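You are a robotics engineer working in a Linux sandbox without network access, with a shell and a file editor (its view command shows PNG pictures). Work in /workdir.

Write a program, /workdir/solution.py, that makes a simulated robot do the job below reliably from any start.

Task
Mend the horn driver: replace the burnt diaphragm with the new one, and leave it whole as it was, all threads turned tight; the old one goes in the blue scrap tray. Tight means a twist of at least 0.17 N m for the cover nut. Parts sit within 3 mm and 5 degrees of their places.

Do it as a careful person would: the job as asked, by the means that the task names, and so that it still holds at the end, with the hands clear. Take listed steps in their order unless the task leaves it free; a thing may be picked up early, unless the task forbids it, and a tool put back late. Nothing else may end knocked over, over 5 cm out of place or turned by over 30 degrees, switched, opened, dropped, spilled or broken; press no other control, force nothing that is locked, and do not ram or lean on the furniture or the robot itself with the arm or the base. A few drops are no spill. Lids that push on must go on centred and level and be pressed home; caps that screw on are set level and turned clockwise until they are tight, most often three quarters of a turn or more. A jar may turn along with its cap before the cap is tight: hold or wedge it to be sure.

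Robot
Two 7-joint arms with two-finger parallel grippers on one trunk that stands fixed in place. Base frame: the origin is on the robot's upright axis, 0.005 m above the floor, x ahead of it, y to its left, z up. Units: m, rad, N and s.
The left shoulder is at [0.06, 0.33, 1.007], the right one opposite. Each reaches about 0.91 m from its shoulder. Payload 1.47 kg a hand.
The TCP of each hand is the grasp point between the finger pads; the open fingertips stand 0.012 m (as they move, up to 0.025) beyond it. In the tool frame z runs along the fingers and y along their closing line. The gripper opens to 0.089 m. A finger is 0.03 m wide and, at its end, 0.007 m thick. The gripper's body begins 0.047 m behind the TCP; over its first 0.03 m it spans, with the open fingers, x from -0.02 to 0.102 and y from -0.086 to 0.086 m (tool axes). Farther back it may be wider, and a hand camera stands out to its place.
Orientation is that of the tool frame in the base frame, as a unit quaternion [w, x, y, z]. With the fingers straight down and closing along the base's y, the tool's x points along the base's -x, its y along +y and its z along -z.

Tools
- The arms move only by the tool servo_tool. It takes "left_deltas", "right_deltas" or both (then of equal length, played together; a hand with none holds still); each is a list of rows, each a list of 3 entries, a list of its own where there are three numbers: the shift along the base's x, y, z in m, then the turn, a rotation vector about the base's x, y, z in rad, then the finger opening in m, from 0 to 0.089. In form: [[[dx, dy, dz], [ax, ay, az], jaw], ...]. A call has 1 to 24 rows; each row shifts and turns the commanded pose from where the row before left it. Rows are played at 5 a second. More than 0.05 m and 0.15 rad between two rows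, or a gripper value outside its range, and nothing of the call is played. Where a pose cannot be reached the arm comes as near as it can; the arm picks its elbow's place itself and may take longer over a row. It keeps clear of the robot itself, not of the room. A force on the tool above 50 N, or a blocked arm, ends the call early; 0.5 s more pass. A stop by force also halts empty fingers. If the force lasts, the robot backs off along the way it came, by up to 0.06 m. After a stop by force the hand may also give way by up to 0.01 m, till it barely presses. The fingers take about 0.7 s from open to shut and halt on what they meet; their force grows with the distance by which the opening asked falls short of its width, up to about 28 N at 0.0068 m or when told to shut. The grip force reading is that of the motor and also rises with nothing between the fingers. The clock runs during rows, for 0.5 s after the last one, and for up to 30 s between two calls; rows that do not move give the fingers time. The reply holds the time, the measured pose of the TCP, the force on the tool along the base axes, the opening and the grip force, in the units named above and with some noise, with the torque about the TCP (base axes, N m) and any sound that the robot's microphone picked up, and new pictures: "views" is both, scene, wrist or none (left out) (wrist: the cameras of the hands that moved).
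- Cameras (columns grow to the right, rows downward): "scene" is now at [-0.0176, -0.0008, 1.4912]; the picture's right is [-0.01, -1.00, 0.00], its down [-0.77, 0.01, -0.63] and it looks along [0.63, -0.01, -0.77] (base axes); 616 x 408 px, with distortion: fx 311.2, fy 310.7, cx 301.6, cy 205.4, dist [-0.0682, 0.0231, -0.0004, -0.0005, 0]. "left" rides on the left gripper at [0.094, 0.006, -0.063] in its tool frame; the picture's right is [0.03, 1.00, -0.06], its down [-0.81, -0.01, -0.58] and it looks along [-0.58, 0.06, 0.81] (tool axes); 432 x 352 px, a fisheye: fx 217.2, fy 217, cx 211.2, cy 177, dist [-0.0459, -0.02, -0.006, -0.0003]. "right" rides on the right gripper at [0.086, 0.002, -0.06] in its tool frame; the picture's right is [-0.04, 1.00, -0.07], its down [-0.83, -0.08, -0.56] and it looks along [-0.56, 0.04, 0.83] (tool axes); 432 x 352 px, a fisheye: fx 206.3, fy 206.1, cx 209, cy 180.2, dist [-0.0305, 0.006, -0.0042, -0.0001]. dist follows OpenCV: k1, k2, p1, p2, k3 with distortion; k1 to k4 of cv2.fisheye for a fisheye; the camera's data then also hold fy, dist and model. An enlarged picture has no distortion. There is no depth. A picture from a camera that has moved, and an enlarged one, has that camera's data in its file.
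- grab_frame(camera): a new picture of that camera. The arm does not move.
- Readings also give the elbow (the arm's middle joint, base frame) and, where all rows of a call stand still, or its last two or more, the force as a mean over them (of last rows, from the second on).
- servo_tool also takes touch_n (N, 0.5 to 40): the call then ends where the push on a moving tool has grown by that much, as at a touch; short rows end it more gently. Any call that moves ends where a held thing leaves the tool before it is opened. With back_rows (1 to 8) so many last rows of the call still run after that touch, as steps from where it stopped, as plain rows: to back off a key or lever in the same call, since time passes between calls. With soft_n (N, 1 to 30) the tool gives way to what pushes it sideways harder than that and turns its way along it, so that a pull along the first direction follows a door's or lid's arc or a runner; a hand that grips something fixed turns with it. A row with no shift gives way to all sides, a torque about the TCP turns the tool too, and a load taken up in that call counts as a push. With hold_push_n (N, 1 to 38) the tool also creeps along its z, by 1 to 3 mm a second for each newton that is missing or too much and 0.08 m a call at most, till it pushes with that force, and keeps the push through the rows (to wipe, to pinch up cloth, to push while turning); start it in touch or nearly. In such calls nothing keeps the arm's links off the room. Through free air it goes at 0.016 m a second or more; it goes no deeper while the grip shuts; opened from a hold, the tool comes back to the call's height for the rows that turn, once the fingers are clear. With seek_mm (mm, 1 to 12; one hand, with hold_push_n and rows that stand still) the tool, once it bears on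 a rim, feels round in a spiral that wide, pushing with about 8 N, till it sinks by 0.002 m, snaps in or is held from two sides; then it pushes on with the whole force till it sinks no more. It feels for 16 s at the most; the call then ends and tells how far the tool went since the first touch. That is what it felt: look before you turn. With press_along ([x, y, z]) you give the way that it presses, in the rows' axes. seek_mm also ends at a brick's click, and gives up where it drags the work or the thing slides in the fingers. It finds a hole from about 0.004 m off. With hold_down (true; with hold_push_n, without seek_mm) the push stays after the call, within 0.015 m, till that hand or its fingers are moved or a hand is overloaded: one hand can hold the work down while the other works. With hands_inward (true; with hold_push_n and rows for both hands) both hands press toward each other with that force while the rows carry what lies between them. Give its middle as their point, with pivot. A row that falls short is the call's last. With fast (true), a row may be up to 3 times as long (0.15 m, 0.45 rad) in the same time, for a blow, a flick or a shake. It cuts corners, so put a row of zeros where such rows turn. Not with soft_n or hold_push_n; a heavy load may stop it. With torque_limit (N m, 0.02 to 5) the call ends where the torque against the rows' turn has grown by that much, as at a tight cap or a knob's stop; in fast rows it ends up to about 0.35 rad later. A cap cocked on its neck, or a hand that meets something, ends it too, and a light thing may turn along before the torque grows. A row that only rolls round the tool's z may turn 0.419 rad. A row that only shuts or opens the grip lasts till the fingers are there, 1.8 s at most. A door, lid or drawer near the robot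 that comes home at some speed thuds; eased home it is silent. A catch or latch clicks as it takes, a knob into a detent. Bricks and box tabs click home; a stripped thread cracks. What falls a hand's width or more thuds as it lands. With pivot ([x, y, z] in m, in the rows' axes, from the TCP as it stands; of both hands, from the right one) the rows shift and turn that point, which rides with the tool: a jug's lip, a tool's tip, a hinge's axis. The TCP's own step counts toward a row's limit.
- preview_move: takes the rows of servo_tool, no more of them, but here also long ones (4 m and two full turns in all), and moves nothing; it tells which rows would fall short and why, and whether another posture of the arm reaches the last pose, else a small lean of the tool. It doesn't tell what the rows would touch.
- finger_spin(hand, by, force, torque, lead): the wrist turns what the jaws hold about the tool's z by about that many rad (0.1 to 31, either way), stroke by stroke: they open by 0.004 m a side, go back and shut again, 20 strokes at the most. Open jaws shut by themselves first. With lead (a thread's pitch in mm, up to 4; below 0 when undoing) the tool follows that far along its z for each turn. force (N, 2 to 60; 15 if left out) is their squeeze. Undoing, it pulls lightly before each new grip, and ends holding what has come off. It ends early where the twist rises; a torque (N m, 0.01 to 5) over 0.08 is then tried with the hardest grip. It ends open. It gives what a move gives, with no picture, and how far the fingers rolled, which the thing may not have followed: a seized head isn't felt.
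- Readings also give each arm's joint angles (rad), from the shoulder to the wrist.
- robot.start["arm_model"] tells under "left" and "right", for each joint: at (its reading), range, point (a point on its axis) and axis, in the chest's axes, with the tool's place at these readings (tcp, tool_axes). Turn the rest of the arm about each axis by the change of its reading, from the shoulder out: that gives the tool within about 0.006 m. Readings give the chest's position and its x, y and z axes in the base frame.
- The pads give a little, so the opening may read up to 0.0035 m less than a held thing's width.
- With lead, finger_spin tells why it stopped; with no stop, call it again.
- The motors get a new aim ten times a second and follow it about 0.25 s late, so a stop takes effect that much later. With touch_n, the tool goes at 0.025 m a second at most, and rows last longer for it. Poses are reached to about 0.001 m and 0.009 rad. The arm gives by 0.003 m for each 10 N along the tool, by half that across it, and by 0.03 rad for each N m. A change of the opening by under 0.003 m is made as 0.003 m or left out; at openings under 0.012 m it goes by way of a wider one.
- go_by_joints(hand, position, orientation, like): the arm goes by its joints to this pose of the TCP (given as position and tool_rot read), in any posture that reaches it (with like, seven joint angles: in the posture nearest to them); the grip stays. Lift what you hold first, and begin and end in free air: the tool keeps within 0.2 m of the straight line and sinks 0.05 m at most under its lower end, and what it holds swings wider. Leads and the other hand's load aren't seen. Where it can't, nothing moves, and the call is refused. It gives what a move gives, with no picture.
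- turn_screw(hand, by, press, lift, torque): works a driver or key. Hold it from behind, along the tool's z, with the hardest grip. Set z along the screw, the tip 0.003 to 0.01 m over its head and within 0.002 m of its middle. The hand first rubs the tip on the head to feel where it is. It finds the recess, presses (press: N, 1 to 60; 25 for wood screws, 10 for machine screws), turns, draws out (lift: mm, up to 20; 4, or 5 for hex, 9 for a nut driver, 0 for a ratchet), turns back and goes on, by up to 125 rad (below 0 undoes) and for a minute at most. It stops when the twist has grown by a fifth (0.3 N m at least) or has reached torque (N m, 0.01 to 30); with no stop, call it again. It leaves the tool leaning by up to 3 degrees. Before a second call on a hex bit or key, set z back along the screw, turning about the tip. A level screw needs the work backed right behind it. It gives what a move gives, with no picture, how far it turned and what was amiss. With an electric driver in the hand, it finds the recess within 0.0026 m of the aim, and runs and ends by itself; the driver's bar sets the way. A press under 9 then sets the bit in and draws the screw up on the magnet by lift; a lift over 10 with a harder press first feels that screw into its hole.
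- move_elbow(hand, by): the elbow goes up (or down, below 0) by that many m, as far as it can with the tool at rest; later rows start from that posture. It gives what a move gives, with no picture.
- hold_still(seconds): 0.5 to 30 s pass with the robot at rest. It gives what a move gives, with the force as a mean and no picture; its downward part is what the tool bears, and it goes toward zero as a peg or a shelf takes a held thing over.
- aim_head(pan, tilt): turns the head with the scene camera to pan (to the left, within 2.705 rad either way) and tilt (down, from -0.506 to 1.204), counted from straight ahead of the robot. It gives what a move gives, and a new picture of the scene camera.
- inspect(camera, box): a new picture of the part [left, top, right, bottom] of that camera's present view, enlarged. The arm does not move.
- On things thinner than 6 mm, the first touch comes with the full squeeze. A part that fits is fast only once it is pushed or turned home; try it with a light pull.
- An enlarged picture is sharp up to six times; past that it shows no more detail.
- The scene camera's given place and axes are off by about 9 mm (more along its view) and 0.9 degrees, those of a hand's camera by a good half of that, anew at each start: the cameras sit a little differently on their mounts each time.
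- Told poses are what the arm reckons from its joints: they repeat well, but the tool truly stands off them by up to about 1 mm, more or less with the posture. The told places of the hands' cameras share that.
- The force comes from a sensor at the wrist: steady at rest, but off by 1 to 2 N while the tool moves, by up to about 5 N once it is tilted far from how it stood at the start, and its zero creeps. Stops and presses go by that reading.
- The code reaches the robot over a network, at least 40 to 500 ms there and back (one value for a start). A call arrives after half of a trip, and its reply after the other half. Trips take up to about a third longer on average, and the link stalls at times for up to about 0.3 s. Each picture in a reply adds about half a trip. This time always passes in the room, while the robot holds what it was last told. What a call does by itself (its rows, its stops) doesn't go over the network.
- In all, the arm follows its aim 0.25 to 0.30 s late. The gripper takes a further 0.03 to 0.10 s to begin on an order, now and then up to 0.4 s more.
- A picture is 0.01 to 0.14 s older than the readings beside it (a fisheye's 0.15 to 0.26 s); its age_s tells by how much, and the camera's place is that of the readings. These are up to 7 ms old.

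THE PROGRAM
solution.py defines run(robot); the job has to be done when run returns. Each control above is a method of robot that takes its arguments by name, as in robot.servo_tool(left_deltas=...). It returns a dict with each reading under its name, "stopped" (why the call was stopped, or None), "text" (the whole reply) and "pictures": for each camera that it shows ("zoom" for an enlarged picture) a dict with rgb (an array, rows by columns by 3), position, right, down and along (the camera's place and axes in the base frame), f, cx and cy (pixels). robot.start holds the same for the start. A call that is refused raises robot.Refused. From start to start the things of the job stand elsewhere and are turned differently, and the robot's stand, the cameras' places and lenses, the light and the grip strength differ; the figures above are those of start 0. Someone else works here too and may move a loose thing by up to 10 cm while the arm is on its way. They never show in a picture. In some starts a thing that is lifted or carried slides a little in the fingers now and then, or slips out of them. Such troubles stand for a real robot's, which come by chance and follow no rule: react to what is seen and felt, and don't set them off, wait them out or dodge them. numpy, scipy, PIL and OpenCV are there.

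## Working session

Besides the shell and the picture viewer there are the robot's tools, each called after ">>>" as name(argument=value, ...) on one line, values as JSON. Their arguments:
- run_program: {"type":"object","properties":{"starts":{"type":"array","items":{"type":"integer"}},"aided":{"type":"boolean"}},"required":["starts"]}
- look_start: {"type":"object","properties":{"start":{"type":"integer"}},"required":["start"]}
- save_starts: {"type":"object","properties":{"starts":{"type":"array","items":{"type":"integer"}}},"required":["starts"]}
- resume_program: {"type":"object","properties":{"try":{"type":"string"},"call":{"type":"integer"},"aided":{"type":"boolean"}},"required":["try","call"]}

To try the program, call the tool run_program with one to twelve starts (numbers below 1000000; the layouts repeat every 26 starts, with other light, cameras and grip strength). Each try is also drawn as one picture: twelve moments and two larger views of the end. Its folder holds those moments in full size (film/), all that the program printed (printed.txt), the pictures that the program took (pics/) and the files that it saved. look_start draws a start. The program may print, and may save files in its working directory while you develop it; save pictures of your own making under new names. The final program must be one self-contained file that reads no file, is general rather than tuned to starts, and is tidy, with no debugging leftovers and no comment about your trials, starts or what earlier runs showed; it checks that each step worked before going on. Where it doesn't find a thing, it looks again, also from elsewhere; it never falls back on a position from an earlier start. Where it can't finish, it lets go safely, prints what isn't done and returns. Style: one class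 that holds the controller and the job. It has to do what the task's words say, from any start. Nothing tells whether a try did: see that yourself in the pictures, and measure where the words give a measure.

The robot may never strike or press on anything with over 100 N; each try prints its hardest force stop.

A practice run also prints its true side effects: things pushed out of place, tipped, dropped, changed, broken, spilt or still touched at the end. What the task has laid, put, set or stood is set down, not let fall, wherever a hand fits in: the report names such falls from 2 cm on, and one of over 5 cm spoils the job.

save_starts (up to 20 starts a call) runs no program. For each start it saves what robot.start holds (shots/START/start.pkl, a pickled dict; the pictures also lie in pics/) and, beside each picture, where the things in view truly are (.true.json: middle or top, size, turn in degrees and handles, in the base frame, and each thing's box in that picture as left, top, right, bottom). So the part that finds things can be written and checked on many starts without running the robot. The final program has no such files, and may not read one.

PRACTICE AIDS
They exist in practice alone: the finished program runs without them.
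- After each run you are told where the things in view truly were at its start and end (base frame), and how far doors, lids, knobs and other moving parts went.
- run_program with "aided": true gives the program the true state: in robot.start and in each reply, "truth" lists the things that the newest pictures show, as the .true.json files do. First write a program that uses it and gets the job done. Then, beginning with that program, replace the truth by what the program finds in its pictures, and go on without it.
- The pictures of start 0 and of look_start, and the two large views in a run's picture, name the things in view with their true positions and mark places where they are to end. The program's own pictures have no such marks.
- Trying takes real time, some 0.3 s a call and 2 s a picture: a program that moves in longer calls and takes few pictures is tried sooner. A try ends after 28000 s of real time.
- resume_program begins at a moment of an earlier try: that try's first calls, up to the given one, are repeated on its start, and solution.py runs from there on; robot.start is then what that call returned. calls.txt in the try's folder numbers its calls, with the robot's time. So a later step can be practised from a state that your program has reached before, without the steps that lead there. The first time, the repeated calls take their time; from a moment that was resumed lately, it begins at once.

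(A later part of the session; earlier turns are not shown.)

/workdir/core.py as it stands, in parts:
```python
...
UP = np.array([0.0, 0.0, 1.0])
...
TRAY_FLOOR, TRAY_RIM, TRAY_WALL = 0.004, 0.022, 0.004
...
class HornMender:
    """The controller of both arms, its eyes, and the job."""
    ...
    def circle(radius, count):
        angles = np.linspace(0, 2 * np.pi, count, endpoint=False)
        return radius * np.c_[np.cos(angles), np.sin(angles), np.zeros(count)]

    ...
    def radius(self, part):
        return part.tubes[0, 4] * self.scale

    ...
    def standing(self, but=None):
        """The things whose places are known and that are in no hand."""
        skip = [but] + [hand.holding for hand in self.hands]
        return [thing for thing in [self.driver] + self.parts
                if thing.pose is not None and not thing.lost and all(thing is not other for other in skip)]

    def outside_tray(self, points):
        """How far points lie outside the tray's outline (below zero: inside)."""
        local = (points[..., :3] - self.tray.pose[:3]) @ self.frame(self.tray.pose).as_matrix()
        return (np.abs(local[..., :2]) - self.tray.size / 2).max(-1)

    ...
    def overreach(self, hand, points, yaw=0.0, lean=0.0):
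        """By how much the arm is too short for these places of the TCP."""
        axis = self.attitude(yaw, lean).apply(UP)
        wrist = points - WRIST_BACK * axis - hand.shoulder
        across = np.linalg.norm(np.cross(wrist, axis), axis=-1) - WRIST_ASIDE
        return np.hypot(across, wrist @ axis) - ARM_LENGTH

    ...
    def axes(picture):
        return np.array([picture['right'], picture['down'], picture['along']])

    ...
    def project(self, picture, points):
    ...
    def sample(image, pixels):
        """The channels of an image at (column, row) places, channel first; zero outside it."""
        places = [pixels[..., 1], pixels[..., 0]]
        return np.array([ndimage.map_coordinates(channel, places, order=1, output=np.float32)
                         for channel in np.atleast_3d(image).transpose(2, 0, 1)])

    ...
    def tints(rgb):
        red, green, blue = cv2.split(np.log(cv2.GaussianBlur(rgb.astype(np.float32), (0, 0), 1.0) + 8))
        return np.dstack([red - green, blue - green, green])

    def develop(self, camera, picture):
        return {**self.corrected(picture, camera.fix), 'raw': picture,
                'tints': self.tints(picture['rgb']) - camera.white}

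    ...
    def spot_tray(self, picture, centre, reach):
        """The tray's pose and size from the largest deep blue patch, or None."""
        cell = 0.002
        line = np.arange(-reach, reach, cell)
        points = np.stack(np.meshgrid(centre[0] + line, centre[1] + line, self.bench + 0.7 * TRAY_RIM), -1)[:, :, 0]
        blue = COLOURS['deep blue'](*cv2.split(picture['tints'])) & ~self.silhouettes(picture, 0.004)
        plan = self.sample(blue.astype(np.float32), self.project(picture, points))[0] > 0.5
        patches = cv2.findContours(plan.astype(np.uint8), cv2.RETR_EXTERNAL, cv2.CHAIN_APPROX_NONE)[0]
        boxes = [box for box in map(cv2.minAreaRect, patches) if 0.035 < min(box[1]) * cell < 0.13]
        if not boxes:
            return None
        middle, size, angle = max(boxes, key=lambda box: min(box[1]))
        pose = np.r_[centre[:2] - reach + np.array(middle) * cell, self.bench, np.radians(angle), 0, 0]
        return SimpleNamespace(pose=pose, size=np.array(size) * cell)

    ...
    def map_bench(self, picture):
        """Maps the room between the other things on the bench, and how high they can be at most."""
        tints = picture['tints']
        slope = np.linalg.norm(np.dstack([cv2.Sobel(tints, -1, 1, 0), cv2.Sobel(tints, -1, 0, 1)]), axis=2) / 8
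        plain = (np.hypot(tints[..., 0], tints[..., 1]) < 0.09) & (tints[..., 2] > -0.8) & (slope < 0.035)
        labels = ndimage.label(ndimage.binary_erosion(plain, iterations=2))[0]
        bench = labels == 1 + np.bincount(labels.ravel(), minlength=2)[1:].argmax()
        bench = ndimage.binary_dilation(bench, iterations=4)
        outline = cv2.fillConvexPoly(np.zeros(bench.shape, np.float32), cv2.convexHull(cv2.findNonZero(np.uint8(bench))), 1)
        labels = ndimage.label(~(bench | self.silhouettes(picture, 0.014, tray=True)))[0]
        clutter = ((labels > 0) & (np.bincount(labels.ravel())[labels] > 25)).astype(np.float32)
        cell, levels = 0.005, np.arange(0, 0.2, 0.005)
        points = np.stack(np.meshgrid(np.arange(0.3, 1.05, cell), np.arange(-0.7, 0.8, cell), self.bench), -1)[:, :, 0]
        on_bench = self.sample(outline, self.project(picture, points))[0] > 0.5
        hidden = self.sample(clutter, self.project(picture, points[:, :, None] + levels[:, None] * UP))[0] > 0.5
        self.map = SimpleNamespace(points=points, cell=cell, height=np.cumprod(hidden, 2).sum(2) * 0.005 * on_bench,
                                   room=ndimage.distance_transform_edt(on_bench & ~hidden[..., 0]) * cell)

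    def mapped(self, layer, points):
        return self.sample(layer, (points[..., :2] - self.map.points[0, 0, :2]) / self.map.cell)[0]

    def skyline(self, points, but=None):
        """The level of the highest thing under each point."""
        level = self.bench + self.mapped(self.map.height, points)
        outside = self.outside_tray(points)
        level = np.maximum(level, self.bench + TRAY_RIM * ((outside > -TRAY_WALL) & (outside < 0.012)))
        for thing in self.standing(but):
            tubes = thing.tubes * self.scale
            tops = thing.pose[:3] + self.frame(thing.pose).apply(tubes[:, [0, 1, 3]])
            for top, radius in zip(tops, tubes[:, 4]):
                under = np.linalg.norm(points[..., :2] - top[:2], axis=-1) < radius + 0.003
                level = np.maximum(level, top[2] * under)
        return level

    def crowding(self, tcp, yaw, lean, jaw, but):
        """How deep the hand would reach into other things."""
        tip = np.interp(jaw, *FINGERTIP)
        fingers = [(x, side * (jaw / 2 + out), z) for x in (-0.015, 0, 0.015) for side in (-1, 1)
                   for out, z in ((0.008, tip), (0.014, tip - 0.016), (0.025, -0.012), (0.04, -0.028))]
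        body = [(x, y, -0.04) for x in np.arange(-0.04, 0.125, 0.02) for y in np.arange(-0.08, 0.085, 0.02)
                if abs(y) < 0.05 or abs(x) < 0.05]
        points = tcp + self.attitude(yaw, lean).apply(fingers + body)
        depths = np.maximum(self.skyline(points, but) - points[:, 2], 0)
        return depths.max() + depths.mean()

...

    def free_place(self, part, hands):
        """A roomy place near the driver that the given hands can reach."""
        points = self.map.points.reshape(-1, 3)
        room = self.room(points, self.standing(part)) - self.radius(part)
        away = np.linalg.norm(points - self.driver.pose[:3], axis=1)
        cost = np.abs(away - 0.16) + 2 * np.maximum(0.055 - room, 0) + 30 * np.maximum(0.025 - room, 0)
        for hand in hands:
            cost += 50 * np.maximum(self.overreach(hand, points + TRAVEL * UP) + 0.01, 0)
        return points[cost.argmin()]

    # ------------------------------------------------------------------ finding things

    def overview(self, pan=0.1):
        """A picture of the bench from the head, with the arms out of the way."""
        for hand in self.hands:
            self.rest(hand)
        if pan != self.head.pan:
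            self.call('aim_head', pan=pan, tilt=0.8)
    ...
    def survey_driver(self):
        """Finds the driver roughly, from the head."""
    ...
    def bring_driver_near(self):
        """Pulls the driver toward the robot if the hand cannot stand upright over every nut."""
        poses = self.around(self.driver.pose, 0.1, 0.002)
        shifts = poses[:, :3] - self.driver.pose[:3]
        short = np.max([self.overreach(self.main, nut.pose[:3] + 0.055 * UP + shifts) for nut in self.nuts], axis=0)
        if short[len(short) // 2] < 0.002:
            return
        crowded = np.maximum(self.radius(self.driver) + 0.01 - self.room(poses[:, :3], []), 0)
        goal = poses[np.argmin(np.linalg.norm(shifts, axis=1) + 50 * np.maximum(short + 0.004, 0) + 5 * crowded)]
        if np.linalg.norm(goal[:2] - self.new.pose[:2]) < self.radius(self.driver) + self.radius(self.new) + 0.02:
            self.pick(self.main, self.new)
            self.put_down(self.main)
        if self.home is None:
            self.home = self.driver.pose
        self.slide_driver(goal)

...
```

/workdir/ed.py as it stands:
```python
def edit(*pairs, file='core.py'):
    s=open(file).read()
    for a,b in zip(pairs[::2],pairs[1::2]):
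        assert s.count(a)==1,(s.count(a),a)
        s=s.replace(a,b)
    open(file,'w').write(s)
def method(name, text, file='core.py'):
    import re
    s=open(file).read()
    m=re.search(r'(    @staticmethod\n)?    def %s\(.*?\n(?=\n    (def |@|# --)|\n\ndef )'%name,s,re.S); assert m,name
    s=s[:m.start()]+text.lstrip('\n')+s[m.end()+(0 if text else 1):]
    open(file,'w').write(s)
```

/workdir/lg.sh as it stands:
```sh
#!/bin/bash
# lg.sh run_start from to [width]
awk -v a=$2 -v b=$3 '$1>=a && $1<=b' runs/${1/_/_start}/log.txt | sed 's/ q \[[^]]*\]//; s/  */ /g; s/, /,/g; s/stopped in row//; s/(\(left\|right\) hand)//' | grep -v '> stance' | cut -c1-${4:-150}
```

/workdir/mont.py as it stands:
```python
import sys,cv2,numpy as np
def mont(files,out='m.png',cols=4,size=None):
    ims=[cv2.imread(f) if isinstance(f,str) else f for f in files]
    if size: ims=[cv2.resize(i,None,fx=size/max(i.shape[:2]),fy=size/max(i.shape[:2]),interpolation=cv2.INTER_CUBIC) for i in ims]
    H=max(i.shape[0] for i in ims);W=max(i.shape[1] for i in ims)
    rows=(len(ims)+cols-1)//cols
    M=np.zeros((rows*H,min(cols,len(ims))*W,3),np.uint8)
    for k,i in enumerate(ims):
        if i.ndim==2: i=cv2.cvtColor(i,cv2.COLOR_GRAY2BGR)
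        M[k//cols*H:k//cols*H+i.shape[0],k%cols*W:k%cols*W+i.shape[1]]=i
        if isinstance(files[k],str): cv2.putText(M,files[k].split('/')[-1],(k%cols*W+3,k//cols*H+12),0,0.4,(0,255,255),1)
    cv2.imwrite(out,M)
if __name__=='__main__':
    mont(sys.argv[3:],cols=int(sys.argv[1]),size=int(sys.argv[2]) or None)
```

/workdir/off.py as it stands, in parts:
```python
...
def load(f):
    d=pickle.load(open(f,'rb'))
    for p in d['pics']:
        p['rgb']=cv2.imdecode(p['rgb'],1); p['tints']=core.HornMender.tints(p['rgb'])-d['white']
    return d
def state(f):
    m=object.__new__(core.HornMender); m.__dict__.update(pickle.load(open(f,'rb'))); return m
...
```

```bash
cd /workdir && cat > p1.py <<'EOF'
from ed import *
edit('''        self.map = SimpleNamespace(points=points, cell=cell, height=np.cumprod(hidden, 2).sum(2) * 0.005 * on_bench,
                                   room=ndimage.distance_transform_edt(on_bench & ~hidden[..., 0]) * cell)
''','''        seen = self.sample(bench.astype(np.float32), self.project(picture, points))[0] > 0.5
        free = on_bench & ~hidden[..., 0] & (seen | (self.gap(points, self.standing()) < 0.04))
        self.map = SimpleNamespace(points=points, cell=cell, height=np.cumprod(hidden, 2).sum(2) * 0.005 * on_bench,
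                                   room=ndimage.distance_transform_edt(free) * cell,
                                   inset=ndimage.distance_transform_edt(on_bench) * cell)
''',
'''for out, z in ((0.008, tip), (0.014, tip - 0.016), (0.025, -0.012), (0.04, -0.028))]''',
'''for out, z in ((0.008, tip), (0.013, tip - 0.009), (0.025, -0.012), (0.04, -0.028))]''',
'self.bench + 0.7 * TRAY_RIM','self.bench + TRAY_RIM')
method('room','''
    def gap(self, points, things):
        """The distance from points to the nearest of some things or the tray."""
        gaps = [np.linalg.norm(points[..., :2] - thing.pose[:2], axis=-1) - self.radius(thing) for thing in things]
        return np.min([self.outside_tray(points), *gaps], axis=0)
''')
edit('''self.room(poses[:, :3], []), 0)''','''np.minimum(self.mapped(self.map.room, poses), self.gap(poses, [])), 0)''')
method('free_place','''
    def free_place(self, part, hands):
        """A roomy place that the given hands can reach; larger parts that are yet to come off choose first."""
        points = self.map.points
        room = np.minimum(self.map.room, self.gap(points, self.standing(part)))
        away = np.linalg.norm(points - self.driver.pose[:3], axis=-1)
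        waiting = [(self.cover, [self.main]), (self.old, self.hands), (self.ring, [self.main])] if self.old.mounted else []
        for thing, takers in [claim for claim in waiting if claim[0].mounted] + [(part, hands)]:
            spare = room - max(self.radius(thing) + 0.01, thing.width / 2 + 0.028)
            brink = np.maximum(self.radius(thing) + 0.05 - self.map.inset, 0)
            cost = 0.5 * np.abs(away - 0.16) + np.maximum(0.015 - spare, 0) + 30 * np.maximum(-spare, 0) + 2 * brink
            for hand in takers:
                cost += 50 * np.maximum(self.overreach(hand, points + 0.06 * UP) + 0.006, 0)
            place = points.reshape(-1, 3)[cost.argmin()]
            room = np.minimum(room, np.linalg.norm(points - place, axis=-1) - self.radius(thing))
        return place
''')
EOF
python3 p1.py
cat > park.py <<'EOF'
import pickle,sys,glob,json,numpy as np,cv2,core,off
from types import SimpleNamespace as NS
from mont import mont
def build(s):
    fs=glob.glob('runs/013_start%d/s0029.pkl'%s)
    st=pickle.load(open('shots/%d/start.pkl'%s,'rb'))
    if fs:
        m=off.state(fs[0]); f=sorted(glob.glob('runs/013_start%d/pics/03[89]_zoom.png'%s))[0]
        pic=json.load(open(f[:-3]+'json')); pic=pic.get('camera',pic); pic={k:np.array(v) if isinstance(v,list) else v for k,v in pic.items()}; pic['rgb']=cv2.imread(f)[...,::-1].copy()
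        p=m.develop(m.head,pic); m.map_bench(p); return m,p
    m=core.HornMender(NS(start=st)); d=pickle.load(open('runs/010_start%d/p01_scene.pkl'%s,'rb'))
    T={t['name']:t for t in d['truth']}; t=T['horn driver magnet']; m.bench=t['foot_top_z'][0]; m.scale=t['size'][0]/0.126
    pic=d['pic']; ti=m.tints(pic['rgb']).reshape(-1,3); ti=ti[(np.abs(ti[:,:2])<0.3).all(1)]; m.head.white=np.median(ti[ti[:,2]>np.percentile(ti[:,2],88)],0)
    wide=pickle.load(open('runs/010_start%d/p02_wide.pkl'%s,'rb'))['pic']
    m.overview=lambda pan=0:m.develop(m.head,wide); m.zoom=lambda *a:m.develop(m.head,wide)
    m.survey_driver(); m.head.fix[:3]+=m.axes(wide)@np.r_[t['centre'][:2]-m.driver.pose[:2],0]; m.survey_driver()
    t=T['blue scrap tray']; m.tray=NS(pose=np.r_[t.get('top',t.get('centre'))[:2],m.bench,np.radians(t['yaw']),0,0],size=np.array(t['size'][:2])+0.009*('top' in t))
    m.new.pose=np.r_[T['new diaphragm']['centre'][:2],m.bench,0,0,0]
    p=m.overview(); m.map_bench(p); return m,p
if __name__=='__main__':
  ims=[]
  for s in map(int,sys.argv[1:]):
    m,p=build(s); pickle.dump((m.__dict__ and {k:v for k,v in m.__dict__.items() if k not in('overview','zoom','robot')}),open('lay%d.pkl'%s,'wb'))
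    m.slide_driver=m.set_driver; m.bring_driver_near()
    X,Y=np.meshgrid(np.arange(0.9,0.45,-0.0016),np.arange(0.7,-0.3,-0.0016),indexing='ij'); P=np.dstack([X,Y,X*0+m.bench])
    im=m.sample(p['rgb'][...,::-1].astype(np.float32),m.project(p,P)).transpose(1,2,0).astype(np.uint8).copy()
    im[m.mapped(m.map.room,P)<0.001]//=2
    for h in m.hands: im[np.abs(m.overreach(h,P+0.06*core.UP))<0.001]=(0,255,0)
    px=lambda q:(int((0.7-q[1])/0.0016),int((0.9-q[0])/0.0016))
    cv2.circle(im,px(m.driver.pose),int(m.radius(m.driver)/0.0016),(255,255,0),1)
    for part in [*m.nuts,m.cover,m.ring,m.old]:
        part.mounted=False; part.pose[:3]=m.free_place(part,m.hands if part is m.old else [m.main])
        cv2.circle(im,px(part.pose),int(m.radius(part)/0.0016),(0,0,255) if part is not m.old else (0,0,0),2)
    cv2.putText(im,str(s),(3,20),0,0.7,(0,255,255),2); ims.append(im)
  mont(ims,cols=3)
EOF
cat runs/013_start1/pics/038_zoom.json | head -c 600; python3 park.py 1 2 3 4 5 6 7 8 9 10 11 12
```

```text
{"position": [-0.0129, 0.009, 1.4986], "right": [0.1004, -0.9949, 0.0], "down": [-0.714, -0.0721, -0.6964], "along": [0.6929, 0.0699, -0.7176], "f": 582.7, "cx": 331.4, "cy": 232.0, "age_s": 0.033}Traceback (most recent call last):
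  File "/workdir/park.py", line 23, in <module>
    m,p=build(s); pickle.dump((m.__dict__ and {k:v for k,v in m.__dict__.items() if k not in('overview','zoom','robot')}),open('lay%d.pkl'%s,'wb'))
        ~~~~~^^^
  File "/workdir/park.py", line 8, in build
    m=off.state(fs[0]); f=sorted(glob.glob('runs/013_start%d/pics/03[89]_zoom.png'%s))[0]
                          ~~~~~~~~~~~~~~~~~~~~~~~~~~~~~~~~~~~~~~~~~~~~~~~~~~~~~~~~~~~~^^^
IndexError: list index out of range
```

View /workdir/m.png

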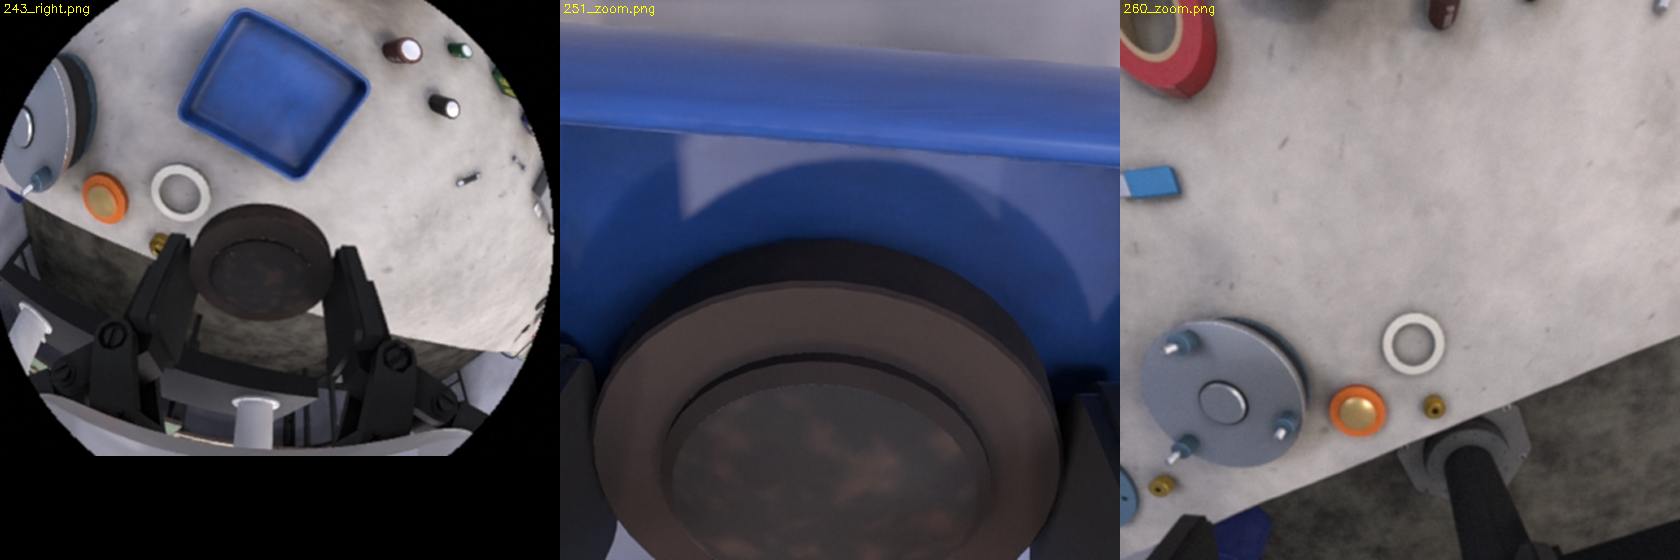

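```bash
cd /workdir && python3 - <<'EOF'
from ed import *
edit("f=sorted(glob.glob('runs/013_start%d/pics/03[89]_zoom.png'%s))[0]","f=[f for f in sorted(glob.glob('runs/013_start%d/pics/0[234]?_zoom.png'%s)) if json.load(open(f[:-3]+'json'))['position'][2]>1.4][-1]",file='park.py')
EOF
python3 park.py 1 2 3 4 5 6 7 8 9 10 11 12 && echo ok
```

```text
ok
```

View /workdir/m.png

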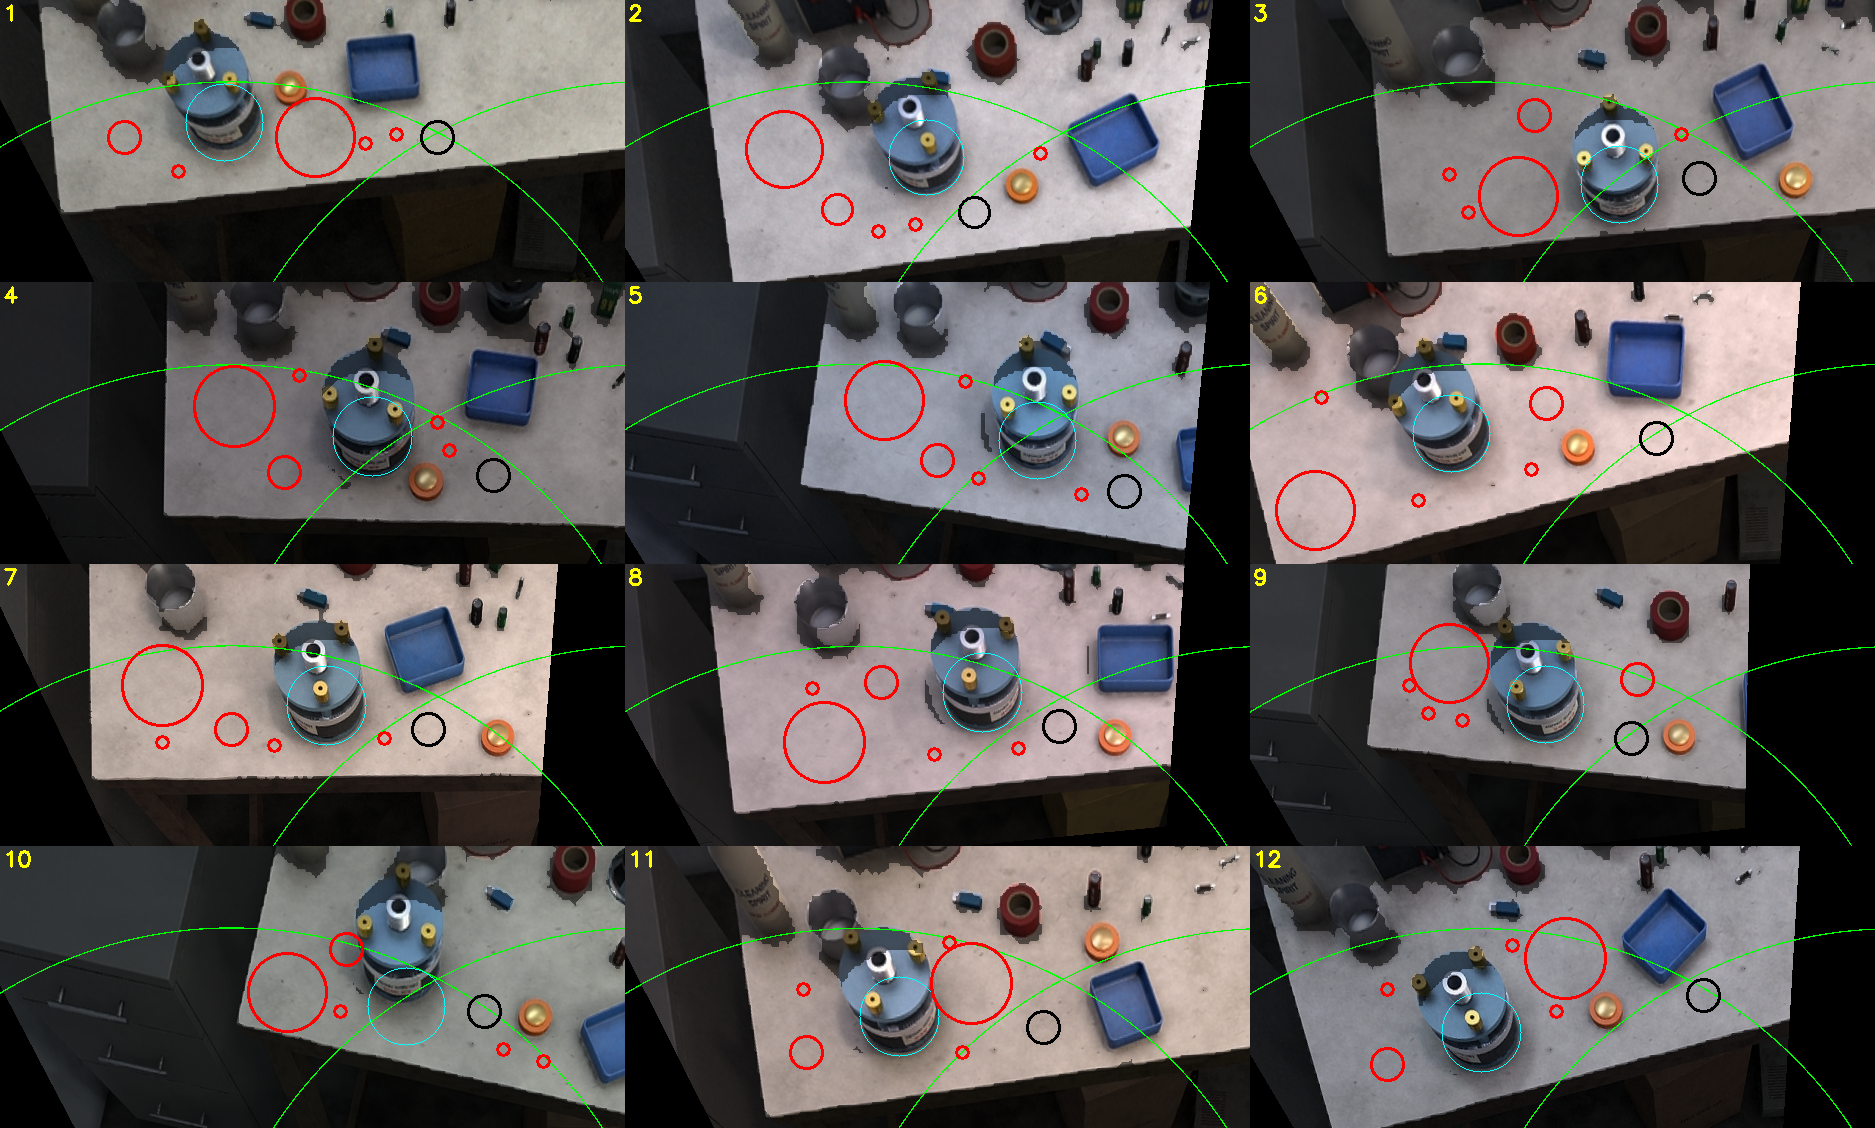

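```bash
cd /workdir && cat > p2.py <<'EOF'
from ed import *
method('free_place','''
    def free_place(self, part, hands):
        """A roomy place that the given hands can reach; larger parts that are yet to come off choose first."""
        points = self.map.points
        room = np.minimum(self.map.room, self.gap(points, self.standing(part)))
        away = np.linalg.norm(points - self.driver.pose[:3], axis=-1)
        claims = [(thing, self.hands if thing is self.old else [self.main])
                  for thing in (self.cover, self.old, self.ring)
                  if self.old.mounted and thing.mounted and self.radius(thing) >= self.radius(part)]
        for thing, takers in claims + [(part, hands)]:
            spare = room - max(self.radius(thing) + 0.01, thing.width / 2 + 0.028)
            brink = np.maximum(self.radius(thing) + 0.05 - self.map.inset, 0)
            cost = 0.5 * np.abs(away - 0.16) + np.maximum(0.015 - spare, 0) + 30 * np.maximum(-spare, 0) + 2 * brink
            for hand in takers:
                cost += 50 * np.maximum(self.overreach(hand, points + 0.06 * UP) + 0.006, 0)
            place = points.reshape(-1, 3)[cost.argmin()]
            room = np.minimum(room, np.linalg.norm(points - place, axis=-1) - self.radius(thing))
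        return place
''')
EOF
python3 p2.py; python3 park.py 1 2 3 4 5 6 7 8 9 10 11 12 && echo ok; ./lg.sh 013_0 205 330 130 | grep -v stance
```

```text
ok
 205 484.4 > spot_tray [ 0.648 -0.1516 0.7544] 0.22
 205 484.4 < spot_tray namespace(pose=array([ 0.6472,-0.152 ,0.7544,1.3016,0. ,0. ]),size=array([0.1183,0.0861]))
 205 484.4 ===== fit the new diaphragm
 205 484.4 > check_driver left
 206 487.2 . l 11 {} [0.5801,0.2387,0.9144] F [0.4,0.0,-0.2] M [0.02,0.07,0.0] w 0.0889 0.1 
 207 487.2 fit#43 check_driver magnet (0,1,3) [ 0.6037 0.2191 0.7544 -0.8107 0. 0. ] score 0.66 err [-0.3 -0.9 -0.6] tilt 0
 207 487.2 > pick left new diaphragm
 208 489.7 . l 8 {} [0.6343,0.0112,0.895] F [0.1,0.0,0.0] M [0.02,0.03,0.0] w 0.0637 0.0 
 209 494.6 . l 5 {'touch_n': 6} [0.6345,0.0114,0.796] F [0.1,0.1,0.1] M [0.0,0.02,0.01] w 0.0637 0.0 
 210 494.6 fit#44 sight new diaphragm (0,1) [0.6354 0.0115 0.7544 0. 0. 0. ] score 0.91 err [ 0.4 -1.5 -0.6] tilt 0
 211 496.0 . l 3 {} [0.6356,0.0106,0.7962] F [0.2,0.1,0.0] M [0.0,0.04,0.01] w 0.0637 0.0 
 212 497.1 . l 3 {} [0.6354,0.0116,0.7962] F [0.3,0.0,0.1] M [0.02,0.05,0.01] w 0.0637 0.0 
 213 499.3 . l 8 {'touch_n': 6} [0.6353,0.0114,0.7786] F [0.1,0.0,0.0] M [0.01,0.04,0.01] w 0.0637 0.0 
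 214 500.7 . l 3 {} [0.6353,0.0113,0.7788] F [0.1,0.0,0.0] M [0.0,0.04,0.01] w 0.05 27.7 
 215 502.3 . l 1 {'touch_n': 14} [0.6351,0.0115,0.8037] F [0.2,0.1,-0.2] M [0.0,0.05,0.01] w 0.05 27.5 
 215 502.3 > lower_onto_seat left new diaphragm 0.003 0.0016
 216 503.6 . l 3 {} [0.6348,0.0114,0.8948] F [0.3,0.0,0.0] M [0.02,0.05,0.01] w 0.05 28.1 
 217 506.5 . l 8 {} [0.6032,0.2181,0.8945] F [0.3,0.1,-0.3] M [0.0,0.05,0.0] w 0.05 27.2 
 218 508.7 . l 3 {'touch_n': 5} [0.6034,0.2182,0.863] F [0.2,0.1,-0.2] M [0.0,0.05,0.01] w 0.05 27.8 
 218 508.7 > sight_held left
 219 508.7 fit#45 sight_held new diaphragm (0,1,2,4,5) [ 0.6013 0.2207 0.8361 -0.1244 0.0028 0.0239] score 0.77 err [-1.7 1.7 -2.9
 219 508.7 < sight_held 0.024023396478778575
 220 509.7 . l 1 {} [0.6035,0.2181,0.8633] F [0.1,0.1,-0.2] M [0.0,0.03,0.01] w 0.05 27.8 
 221 510.8 . l 3 {} [0.6057,0.216,0.8656] F [0.2,0.1,-0.3] M [0.0,0.04,0.01] w 0.05 27.6 
 222 512.0 . l 3 {} [0.6058,0.216,0.8668] F [0.3,0.1,-0.3] M [0.0,0.05,0.01] w 0.05 27.8 
 223 513.2 . l 3 {} [0.6056,0.2173,0.8666] F [0.2,0.2,-0.1] M [-0.01,0.05,0.01] w 0.05 27.7 
 224 514.4 . l 3 {} [0.6057,0.2161,0.8656] F [0.2,0.1,-0.1] M [-0.01,0.04,0.01] w 0.05 28.3 
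 225 516.3 . l 1 {'touch_n': 5} [0.6057,0.2171,0.8313] F [0.2,0.2,-0.1] M [-0.01,0.04,0.01] w 0.05 28.1 
 226 517.5 . l 3 {} [0.6056,0.217,0.8316] F [0.2,0.2,0.0] M [-0.02,0.05,0.01] w 0.05 28.0 
 227 518.7 . l 3 {} [0.6056,0.2171,0.8316] F [0.3,0.1,-0.2] M [0.0,0.06,0.01] w 0.05 27.8 
 228 519.8 . l 3 {} [0.6058,0.2159,0.8315] F [0.1,0.1,-0.1] M [0.0,0.04,0.01] w 0.05 28.0 
 229 521.0 . l 3 {} [0.6057,0.217,0.8316] F [0.3,0.1,0.0] M [0.0,0.06,0.01] w 0.05 27.3 
 229 521.0 > touch_down left 0.8253 5.0
 230 523.4 . l 14 {'touch_n': 5.0} [0.6057,0.2175,0.8268] F [-0.3,0.3,0.0] M [0.0,0.04,0.01] w 0.05 27.8  9 : the force on the too
 230 523.4 < touch_down 0.0014789208234168294
 230 523.4 < lower_onto_seat 0.0014789208234168294
 231 524.5 . l 2 {} [0.6066,0.2167,0.8267] F [0.2,0.2,-0.1] M [-0.02,0.05,0.01] w 0.0592 0.0 
 232 525.9 . l 4 {} [0.6061,0.2168,0.8573] F [0.3,0.0,-0.1] M [0.01,0.05,0.01] w 0.0592 0.1 
 233 525.9 fit#46 check_seated new diaphragm (0,1,4,5) [ 0.6037 0.2199 0.7984 -0.8107 -0.0331 -0.0296] score 0.82 err [-0.3 -0.1 -
 233 525.9 ===== fit the spacer ring
 233 525.9 > check_driver left
 234 526.8 . l 1 {} [0.6055,0.2171,0.8944] F [0.2,0.3,-0.5] M [-0.02,0.06,0.02] w 0.0592 0.1 
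 235 528.0 . l 3 {} [0.5831,0.2407,0.9149] F [0.0,-0.1,0.1] M [0.02,0.02,0.0] w 0.0889 0.0 
 236 528.0 fit#47 check_driver magnet (0,1,3) [ 0.6027 0.2197 0.7544 -0.8111 0. 0. ] score 0.76 err [-1.3 -0.3 -0.6] tilt 0
 236 528.0 > pick left spacer ring
 237 530.6 . l 8 {} [0.6153,0.4454,0.8944] F [0.0,-0.1,-0.2] M [0.03,0.01,0.01] w 0.064 0.0 
 238 535.7 . l 5 {'touch_n': 6} [0.6148,0.4453,0.7913] F [0.2,0.1,0.0] M [0.01,0.04,0.01] w 0.064 0.1 
 239 535.7 fit#48 sight spacer ring (0,1) [ 0.6145 0.4456 0.7544 -0.81 0. 0. ] score 0.85 err [-0.5 -0.4 -0.6] tilt 0
 240 537.1 . l 3 {} [0.6149,0.4453,0.7913] F [0.0,0.1,0.0] M [0.0,0.01,0.01] w 0.064 0.0 
 241 538.2 . l 3 {} [0.6149,0.4453,0.7913] F [0.2,0.1,0.1] M [0.0,0.04,0.01] w 0.064 0.1 
 242 539.4 . l 3 {} [0.6147,0.4463,0.7912] F [0.2,-0.1,0.0] M [0.03,0.04,0.01] w 0.064 0.0 
 243 540.6 . l 3 {} [0.6149,0.4452,0.7912] F [0.2,0.2,0.0] M [-0.02,0.04,0.01] w 0.064 0.1 
 244 542.6 . l 7 {'touch_n': 6} [0.6142,0.4453,0.7786] F [0.2,-0.1,-0.1] M [0.02,0.05,0.01] w 0.064 0.2 
 245 544.1 . l 3 {} [0.6143,0.4453,0.7789] F [0.2,-0.1,0.0] M [0.03,0.05,0.01] w 0.0514 27.6 
 246 545.7 . l 1 {'touch_n': 14} [0.6142,0.4456,0.8042] F [0.1,0.0,-0.2] M [0.02,0.03,0.01] w 0.0514 27.3 
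 246 545.7 > lower_onto_seat left spacer ring 0.004 0.0016
 247 547.0 . l 3 {} [0.6137,0.4456,0.8952] F [0.2,0.1,0.1] M [0.01,0.04,0.01] w 0.0514 27.9 
 248 549.2 . l 8 {} [0.6018,0.2194,0.8945] F [0.0,0.0,-0.3] M [0.01,0.02,0.01] w 0.0514 27.5 
 249 551.4 . l 3 {'touch_n': 5} [0.6017,0.2194,0.8642] F [0.1,0.0,0.0] M [0.01,0.03,0.01] w 0.0514 28.2 
 249 551.4 > sight_held left
 250 551.4 fit#49 sight_held spacer ring (0,1,2,4,5) [ 0.6009 0.22 0.8388 -0.8104 0.0273 0.0057] score 0.75 err [-1.1 1. -1.2] til
 250 551.4 fit#50 sight_held spacer ring (0,1) [ 0.6015 0.2189 0.8397 -0.8104 0. 0. ] score 0.81 err [-0.5 -0.1 -0.3] tilt 0
 250 551.4 < sight_held 0.0278787549583072
 251 552.5 . l 1 {} [0.6018,0.2194,0.8643] F [0.1,0.2,-0.1] M [-0.01,0.04,0.01] w 0.0514 28.2 
 252 553.6 . l 3 {} [0.6029,0.2204,0.8642] F [0.3,-0.1,-0.2] M [0.02,0.05,0.01] w 0.0514 28.2 
 253 555.2 . l 1 {'touch_n': 5} [0.6029,0.2201,0.8395] F [0.4,0.0,0.0] M [0.01,0.07,0.01] w 0.0514 28.0 
 254 556.4 . l 3 {} [0.6027,0.2201,0.8392] F [0.2,0.1,-0.1] M [0.01,0.04,0.01] w 0.0514 27.6 
 254 556.4 > touch_down left 0.8319 5.0
 255 559.5 . l 15 {'touch_n': 5.0} [0.6028,0.2201,0.8319] F [0.3,0.0,0.6] M [0.01,0.04,0.02] w 0.0514 27.6  13 : the force on the 
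 255 559.5 < touch_down -8.334193150161262e-06
 255 559.5 < lower_onto_seat -8.334193150161262e-06
 256 560.6 . l 2 {} [0.6028,0.2202,0.8319] F [0.1,0.1,0.0] M [0.0,0.03,0.02] w 0.0605 0.0 
 257 562.0 . l 4 {} [0.6023,0.2202,0.8615] F [0.2,0.1,-0.3] M [0.01,0.05,0.01] w 0.0605 0.0 
 258 562.0 fit#51 check_seated spacer ring (0,1,4,5) [ 0.6031 0.2197 0.8074 -0.8111 0.0003 -0.009 ] score 0.92 err [ 0.1 -0.3 -0.6
 258 562.0 ===== fit the cover
 258 562.0 > check_driver left
 259 562.9 . l 1 {} [0.6023,0.2205,0.8938] F [0.2,0.0,-0.2] M [0.02,0.04,0.01] w 0.0605 0.0 
 260 564.1 . l 3 {} [0.5822,0.2411,0.9137] F [0.2,0.1,0.0] M [0.0,0.05,0.01] w 0.0886 0.1 
 261 564.1 fit#52 check_driver magnet (0,1,3) [ 0.6034 0.2197 0.7544 -0.8074 0. 0. ] score 0.80 err [-0.6 -0.3 -0.6] tilt 0
 261 564.1 > pick left cover
 262 566.5 . l 7 {} [0.5595,0.0804,0.8939] F [0.1,0.0,-0.1] M [0.02,0.03,0.01] w 0.0455 0.1 
 263 570.8 . l 5 {'touch_n': 6} [0.5593,0.0809,0.8117] F [0.2,0.0,0.1] M [0.01,0.04,0.02] w 0.0455 0.0 
 264 570.8 fit#53 sight cover (0,1) [ 0.5601 0.081 0.7544 -0.8096 0. 0. ] score 0.80 err [ 0.1 0. -0.6] tilt 0
 264 570.8 fit#54 sight cover (0,1,3) [ 0.5601 0.081 0.7544 -0.8109 0. 0. ] score 0.80 err [ 0.1 0. -0.6] tilt 0
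 265 572.3 . l 3 {} [0.5593,0.0808,0.8118] F [0.2,-0.1,0.1] M [0.03,0.05,0.01] w 0.0455 0.1 
 266 573.5 . l 3 {} [0.5602,0.081,0.8118] F [0.2,0.1,-0.1] M [0.01,0.05,0.01] w 0.0455 0.1 
 267 576.0 . l 10 {'touch_n': 6} [0.5605,0.082,0.7878] F [0.1,0.2,-0.1] M [-0.01,0.03,0.01] w 0.0455 0.0 
 268 577.4 . l 3 {} [0.5607,0.0809,0.788] F [0.1,0.4,0.0] M [0.03,-0.08,0.02] w 0.0333 28.3 
 269 579.0 . l 1 {'touch_n': 14} [0.56,0.081,0.8138] F [0.3,0.4,-2.2] M [-0.05,0.06,0.0] w 0.0333 27.7 
 269 579.0 > lower_onto_seat left cover 0.0172 0.0016
 270 580.2 . l 3 {} [0.5601,0.0815,0.8941] F [0.2,0.1,-2.6] M [0.01,0.05,0.01] w 0.0333 27.8 
 271 581.9 . l 6 {} [0.604,0.2201,0.8941] F [0.2,0.2,-2.0] M [-0.01,0.05,0.01] w 0.0333 28.0 
 272 583.8 . l 3 {'touch_n': 5} [0.604,0.22,0.8723] F [0.4,0.2,-2.1] M [-0.02,0.08,0.01] w 0.0333 28.2 
 272 583.8 > sight_held left
 273 583.8 fit#55 sight_held cover (0,1,2,4,5) [ 0.6039 0.22 0.8387 -0.8074 -0.0001 -0.0011] score 0.81 err [-0.1 -1. -0.3] tilt 0
 273 583.8 fit#56 sight_held cover (0,1,2,4,5,3) [ 0.6039 0.22 0.8387 -0.8025 -0.0001 -0.0007] score 0.81 err [-0.1 -1. -0.3] tilt
 273 583.8 fit#57 sight_held cover (0,1) [ 0.6039 0.22 0.8387 -0.8025 0. 0. ] score 0.81 err [-0.1 -1. -0.3] tilt 0
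 273 583.8 < sight_held 0.0007017305100303328
 274 584.9 . l 1 {} [0.604,0.22,0.8728] F [0.3,0.1,-2.0] M [0.01,0.06,0.01] w 0.0333 27.6 
 275 586.1 . l 3 {} [0.604,0.22,0.8728] F [0.3,0.2,-2.0] M [-0.01,0.07,0.01] w 0.0333 27.8 
 276 587.2 . l 3 {} [0.604,0.22,0.8728] F [0.3,0.1,-2.0] M [-0.01,0.07,0.01] w 0.0333 27.8 
 277 588.4 . l 3 {} [0.6029,0.2199,0.8735] F [0.2,0.0,-2.0] M [0.02,0.05,0.01] w 0.0333 28.0 
 278 589.6 . l 3 {} [0.6029,0.2199,0.8734] F [0.1,0.1,-2.1] M [0.01,0.04,0.01] w 0.0333 27.7 
 279 590.4 . l 1 {'touch_n': 5} [0.6032,0.2188,0.8677] F [0.3,0.2,-2.0] M [-0.01,0.06,0.02] w 0.0333 27.9 
 280 591.5 . l 3 {} [0.6032,0.2187,0.8677] F [0.3,0.2,-1.9] M [-0.02,0.06,0.02] w 0.0333 27.8 
 281 592.7 . l 3 {} [0.6043,0.2199,0.8682] F [0.0,0.0,-2.0] M [0.02,0.02,0.01] w 0.0333 28.1 
 282 593.9 . l 3 {} [0.6031,0.22,0.8674] F [0.2,0.1,-2.1] M [0.0,0.05,0.01] w 0.0333 28.3 
 283 595.0 . l 3 {} [0.6032,0.22,0.8679] F [0.3,0.0,-2.1] M [0.01,0.07,0.01] w 0.0333 27.8 
 283 595.0 > touch_down left 0.8478 5.0
 284 599.8 . l 23 {'touch_n': 5.0} [0.604,0.22,0.8476] F [0.1,0.3,-1.9] M [-0.03,0.04,0.02] w 0.0333 28.0  21 : the force on the t
 284 599.8 < touch_down -0.00021048661883038555
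 284 599.8 < lower_onto_seat -0.00021048661883038555
 285 601.0 . l 2 {} [0.604,0.22,0.8476] F [0.1,0.0,0.1] M [0.01,0.05,0.01] w 0.0427 0.2 
 286 602.3 . l 4 {} [0.6033,0.2191,0.8776] F [0.2,0.2,0.0] M [-0.01,0.05,0.01] w 0.0427 0.0 
 287 602.3 fit#58 check_seated cover (0,1,4,5) [ 0.6035 0.2197 0.8142 -0.8074 0.0018 0. ] score 0.76 err [-0.5 -1.3 -0.8] tilt 0
 287 602.3 fit#59 check_seated cover (0,1,4,5,3) [ 0.6035 0.2197 0.8142 -0.8118 0.0009 -0.0003] score 0.76 err [-0.5 -1.3 -0.8] ti
 287 602.3 ===== tighten nut 1
 287 602.3 > check_driver left
 288 603.4 . l 1 {} [0.6037,0.2195,0.8934] F [0.1,0.1,-0.1] M [0.01,0.04,0.01] w 0.0423 0.1 
 289 604.6 . l 3 {} [0.5828,0.2413,0.9142] F [0.3,0.0,0.1] M [0.02,0.07,0.01] w 0.0889 0.1 
 290 604.6 fit#60 check_driver magnet (0,1,3) [ 0.6043 0.2196 0.7544 -0.8014 0. 0. ] score 0.77 err [ 0.3 -0.4 -0.6] tilt 0
 290 604.6 > pick left nut 1
 291 606.7 . l 6 {} [0.6559,0.3704,0.8947] F [0.2,0.2,0.0] M [0.0,0.04,0.0] w 0.0325 0.0 
 292 611.3 . l 5 {'touch_n': 6} [0.6556,0.3698,0.8036] F [0.2,0.0,0.0] M [0.02,0.06,0.01] w 0.0325 0.1 
 293 611.3 fit#61 sight nut 1 (0,1) [ 0.6549 0.3708 0.7544 -0.8172 0. 0. ] score 0.90 err [-0.1 -0.2 -0.6] tilt 0
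 294 612.6 . l 3 {} [0.6555,0.3707,0.8038] F [0.2,-0.1,0.0] M [0.02,0.05,0.01] w 0.0325 0.2 
 295 613.8 . l 3 {} [0.6543,0.3706,0.8037] F [0.3,0.0,0.0] M [0.02,0.07,0.01] w 0.0325 0.1 
 296 615.0 . l 3 {} [0.6556,0.3706,0.8037] F [0.2,0.1,0.0] M [0.01,0.04,0.01] w 0.0325 0.1 
 297 616.2 . l 3 {} [0.6546,0.3706,0.8038] F [0.0,0.0,-0.1] M [0.02,0.02,0.01] w 0.0325 0.1 
 298 618.7 . l 10 {'touch_n': 6} [0.6552,0.3705,0.7826] F [0.1,0.3,0.0] M [-0.02,0.04,0.01] w 0.0325 0.1 
 299 620.1 . l 3 {} [0.6552,0.3704,0.7827] F [0.1,0.0,0.1] M [0.0,0.06,0.01] w 0.0206 28.0 
 300 621.7 . l 1 {'touch_n': 14} [0.6547,0.3702,0.8069] F [0.0,0.1,-0.5] M [0.0,0.04,0.01] w 0.0206 27.4 
 300 621.7 > lower_onto_seat left nut 1 0.0112 0.0087
 300 621.7 > stroke_yaws left nut 1 [ 0.6403 0.1825 0.8202 -0.8014 0. 0. ]
 300 621.7 < stroke_yaws ((-2.7489728914742364),(2.2510271085257636))
 301 622.9 . l 3 {} [0.655,0.371,0.8938] F [0.2,0.2,-0.8] M [-0.02,0.06,0.01] w 0.0206 27.8 
 302 628.2 . l 24 {} [0.6405,0.1827,0.8941] F [0.4,0.2,-0.5] M [0.0,0.08,0.01] w 0.0206 28.2 
 303 629.2 . l 2 {} [0.6404,0.183,0.8939] F [0.3,0.1,-0.4] M [0.01,0.07,0.01] w 0.0206 28.3 
 304 631.2 . l 3 {'touch_n': 5} [0.6401,0.1832,0.8678] F [0.1,0.0,-0.3] M [0.02,0.05,0.01] w 0.0206 27.8 
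 304 631.2 > sight_held left
 305 631.2 fit#62 sight_held nut 1 (0,1,2,4,5) [0.6403 0.183 0.8398 2.2448 0.0058 0.0145] score 0.92 err [-0.7 -1. -0.2] tilt 0
 305 631.2 fit#63 sight_held nut 1 (0,1) [0.6407 0.1825 0.8395 2.2448 0. 0. ] score 0.91 err [-0.3 -1.5 -0.5] tilt 0
 305 631.2 < sight_held 0.015603268412964923
 306 632.2 . l 1 {} [0.6401,0.1832,0.8679] F [0.3,0.1,-0.5] M [0.0,0.07,0.01] w 0.0206 28.1 
 307 633.4 . l 3 {} [0.6401,0.1832,0.8679] F [0.2,0.0,-0.3] M [0.01,0.06,0.01] w 0.0206 27.7 
 308 634.6 . l 3 {} [0.6392,0.1832,0.8676] F [0.2,0.0,-0.3] M [0.01,0.06,0.01] w 0.0206 27.6 
 309 635.8 . l 3 {} [0.6392,0.1832,0.8675] F [0.0,0.1,-0.3] M [0.0,0.03,0.01] w 0.0206 27.7 
 310 636.9 . l 3 {} [0.6404,0.1832,0.8675] F [0.2,0.1,-0.3] M [0.01,0.05,0.01] w 0.0206 27.8 
 311 637.7 . l 1 {'touch_n': 5} [0.6396,0.183,0.8629] F [0.2,0.1,-0.3] M [0.0,0.06,0.01] w 0.0206 27.5 
 312 638.9 . l 3 {} [0.6396,0.1831,0.8629] F [0.3,0.1,-0.3] M [0.0,0.06,0.02] w 0.0206 27.4 
 312 638.9 > touch_down left 0.8485 5.0
 313 641.2 . l 22 {'touch_n': 5.0} [0.6394,0.1824,0.8578] F [-0.2,-0.2,-0.4] M [-0.01,0.06,0.02] w 0.0206 27.7  9 : the force on t
 313 641.2 < touch_down 0.009289423604931457
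 314 642.1 . l 1 {} [0.6395,0.1824,0.8634] F [0.2,0.1,-0.3] M [0.01,0.05,0.01] w 0.0206 27.7 
 315 643.3 . l 3 {} [0.6394,0.1835,0.8632] F [0.1,0.0,-0.3] M [0.01,0.03,0.01] w 0.0206 28.1 
 316 644.4 . l 3 {} [0.6383,0.1844,0.8633] F [0.2,0.2,-0.4] M [-0.01,0.05,0.01] w 0.0206 27.2 
 317 645.6 . l 3 {} [0.6396,0.1836,0.8632] F [0.1,0.2,-0.3] M [-0.01,0.04,0.01] w 0.0206 28.6 
 318 646.8 . l 3 {} [0.6392,0.1844,0.8619] F [0.2,0.1,-0.3] M [0.0,0.05,0.01] w 0.0206 27.7 
 318 646.8 > touch_down left 0.8485 5.0
 319 649.2 . l 21 {'touch_n': 5.0} [0.6381,0.1831,0.8542] F [0.1,-0.8,0.5] M [-0.04,0.1,0.01] w 0.0196 27.8  9 : the force on the 
 319 649.2 < touch_down 0.0056894236049314095
 319 649.2 < lower_onto_seat 0.0056894236049314095
 319 649.2 > stroke_yaws left nut 1 [ 0.6403 0.1825 0.8202 -0.8014 0. 0. ]
 319 649.2 < stroke_yaws ((-2.7489728914742364),(2.2510271085257636))
 320 652.6 . l 14 {'torque_limit': 0.12} [0.6377,0.1819,0.8537] F [-0.9,-3.0,-0.4] M [-0.03,0.06,0.03] w 0.0196 27.3 
 321 656.6 . l 16 {} [0.6387,0.1843,0.8543] F [0.2,0.2,-0.1] M [-0.01,0.05,0.02] w 0.0308 0.1 
 322 660.5 . l 14 {'torque_limit': 0.12} [0.6395,0.1824,0.8532] F [1.3,-3.8,-0.2] M [-0.02,0.06,0.02] w 0.0196 28.0 
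 323 664.9 . l 16 {} [0.6392,0.1837,0.8527] F [0.2,0.0,0.0] M [0.01,0.05,0.01] w 0.0308 0.0 
 324 668.9 . l 14 {'torque_limit': 0.12} [0.6381,0.1822,0.8517] F [-0.6,-3.4,0.0] M [0.0,0.04,0.01] w 0.0206 28.0 
 325 672.9 . l 16 {} [0.639,0.1838,0.8518] F [0.0,0.0,-0.2] M [0.01,0.03,0.01] w 0.0308 0.0 
 326 676.9 . l 14 {'torque_limit': 0.12} [0.638,0.1818,0.8508] F [-1.6,-2.8,0.1] M [0.05,0.08,0.03] w 0.0203 27.9 
 327 680.8 . l 16 {} [0.6389,0.1842,0.8513] F [0.1,0.0,-0.2] M [0.02,0.04,0.01] w 0.0311 0.1 
 328 684.8 . l 14 {'torque_limit': 0.12} [0.6378,0.1817,0.8502] F [-1.6,-2.6,0.0] M [-0.13,0.03,0.02] w 0.0196 28.0 
 329 688.8 . l 16 {} [0.6394,0.184,0.8506] F [0.1,-0.1,-0.1] M [0.02,0.05,0.01] w 0.0304 0.0 
 330 693.4 . l 14 {'torque_limit': 0.12} [0.6383,0.1821,0.8498] F [-1.4,-2.8,-0.1] M [0.01,0.05,0.02] w 0.0206 28.3 
```

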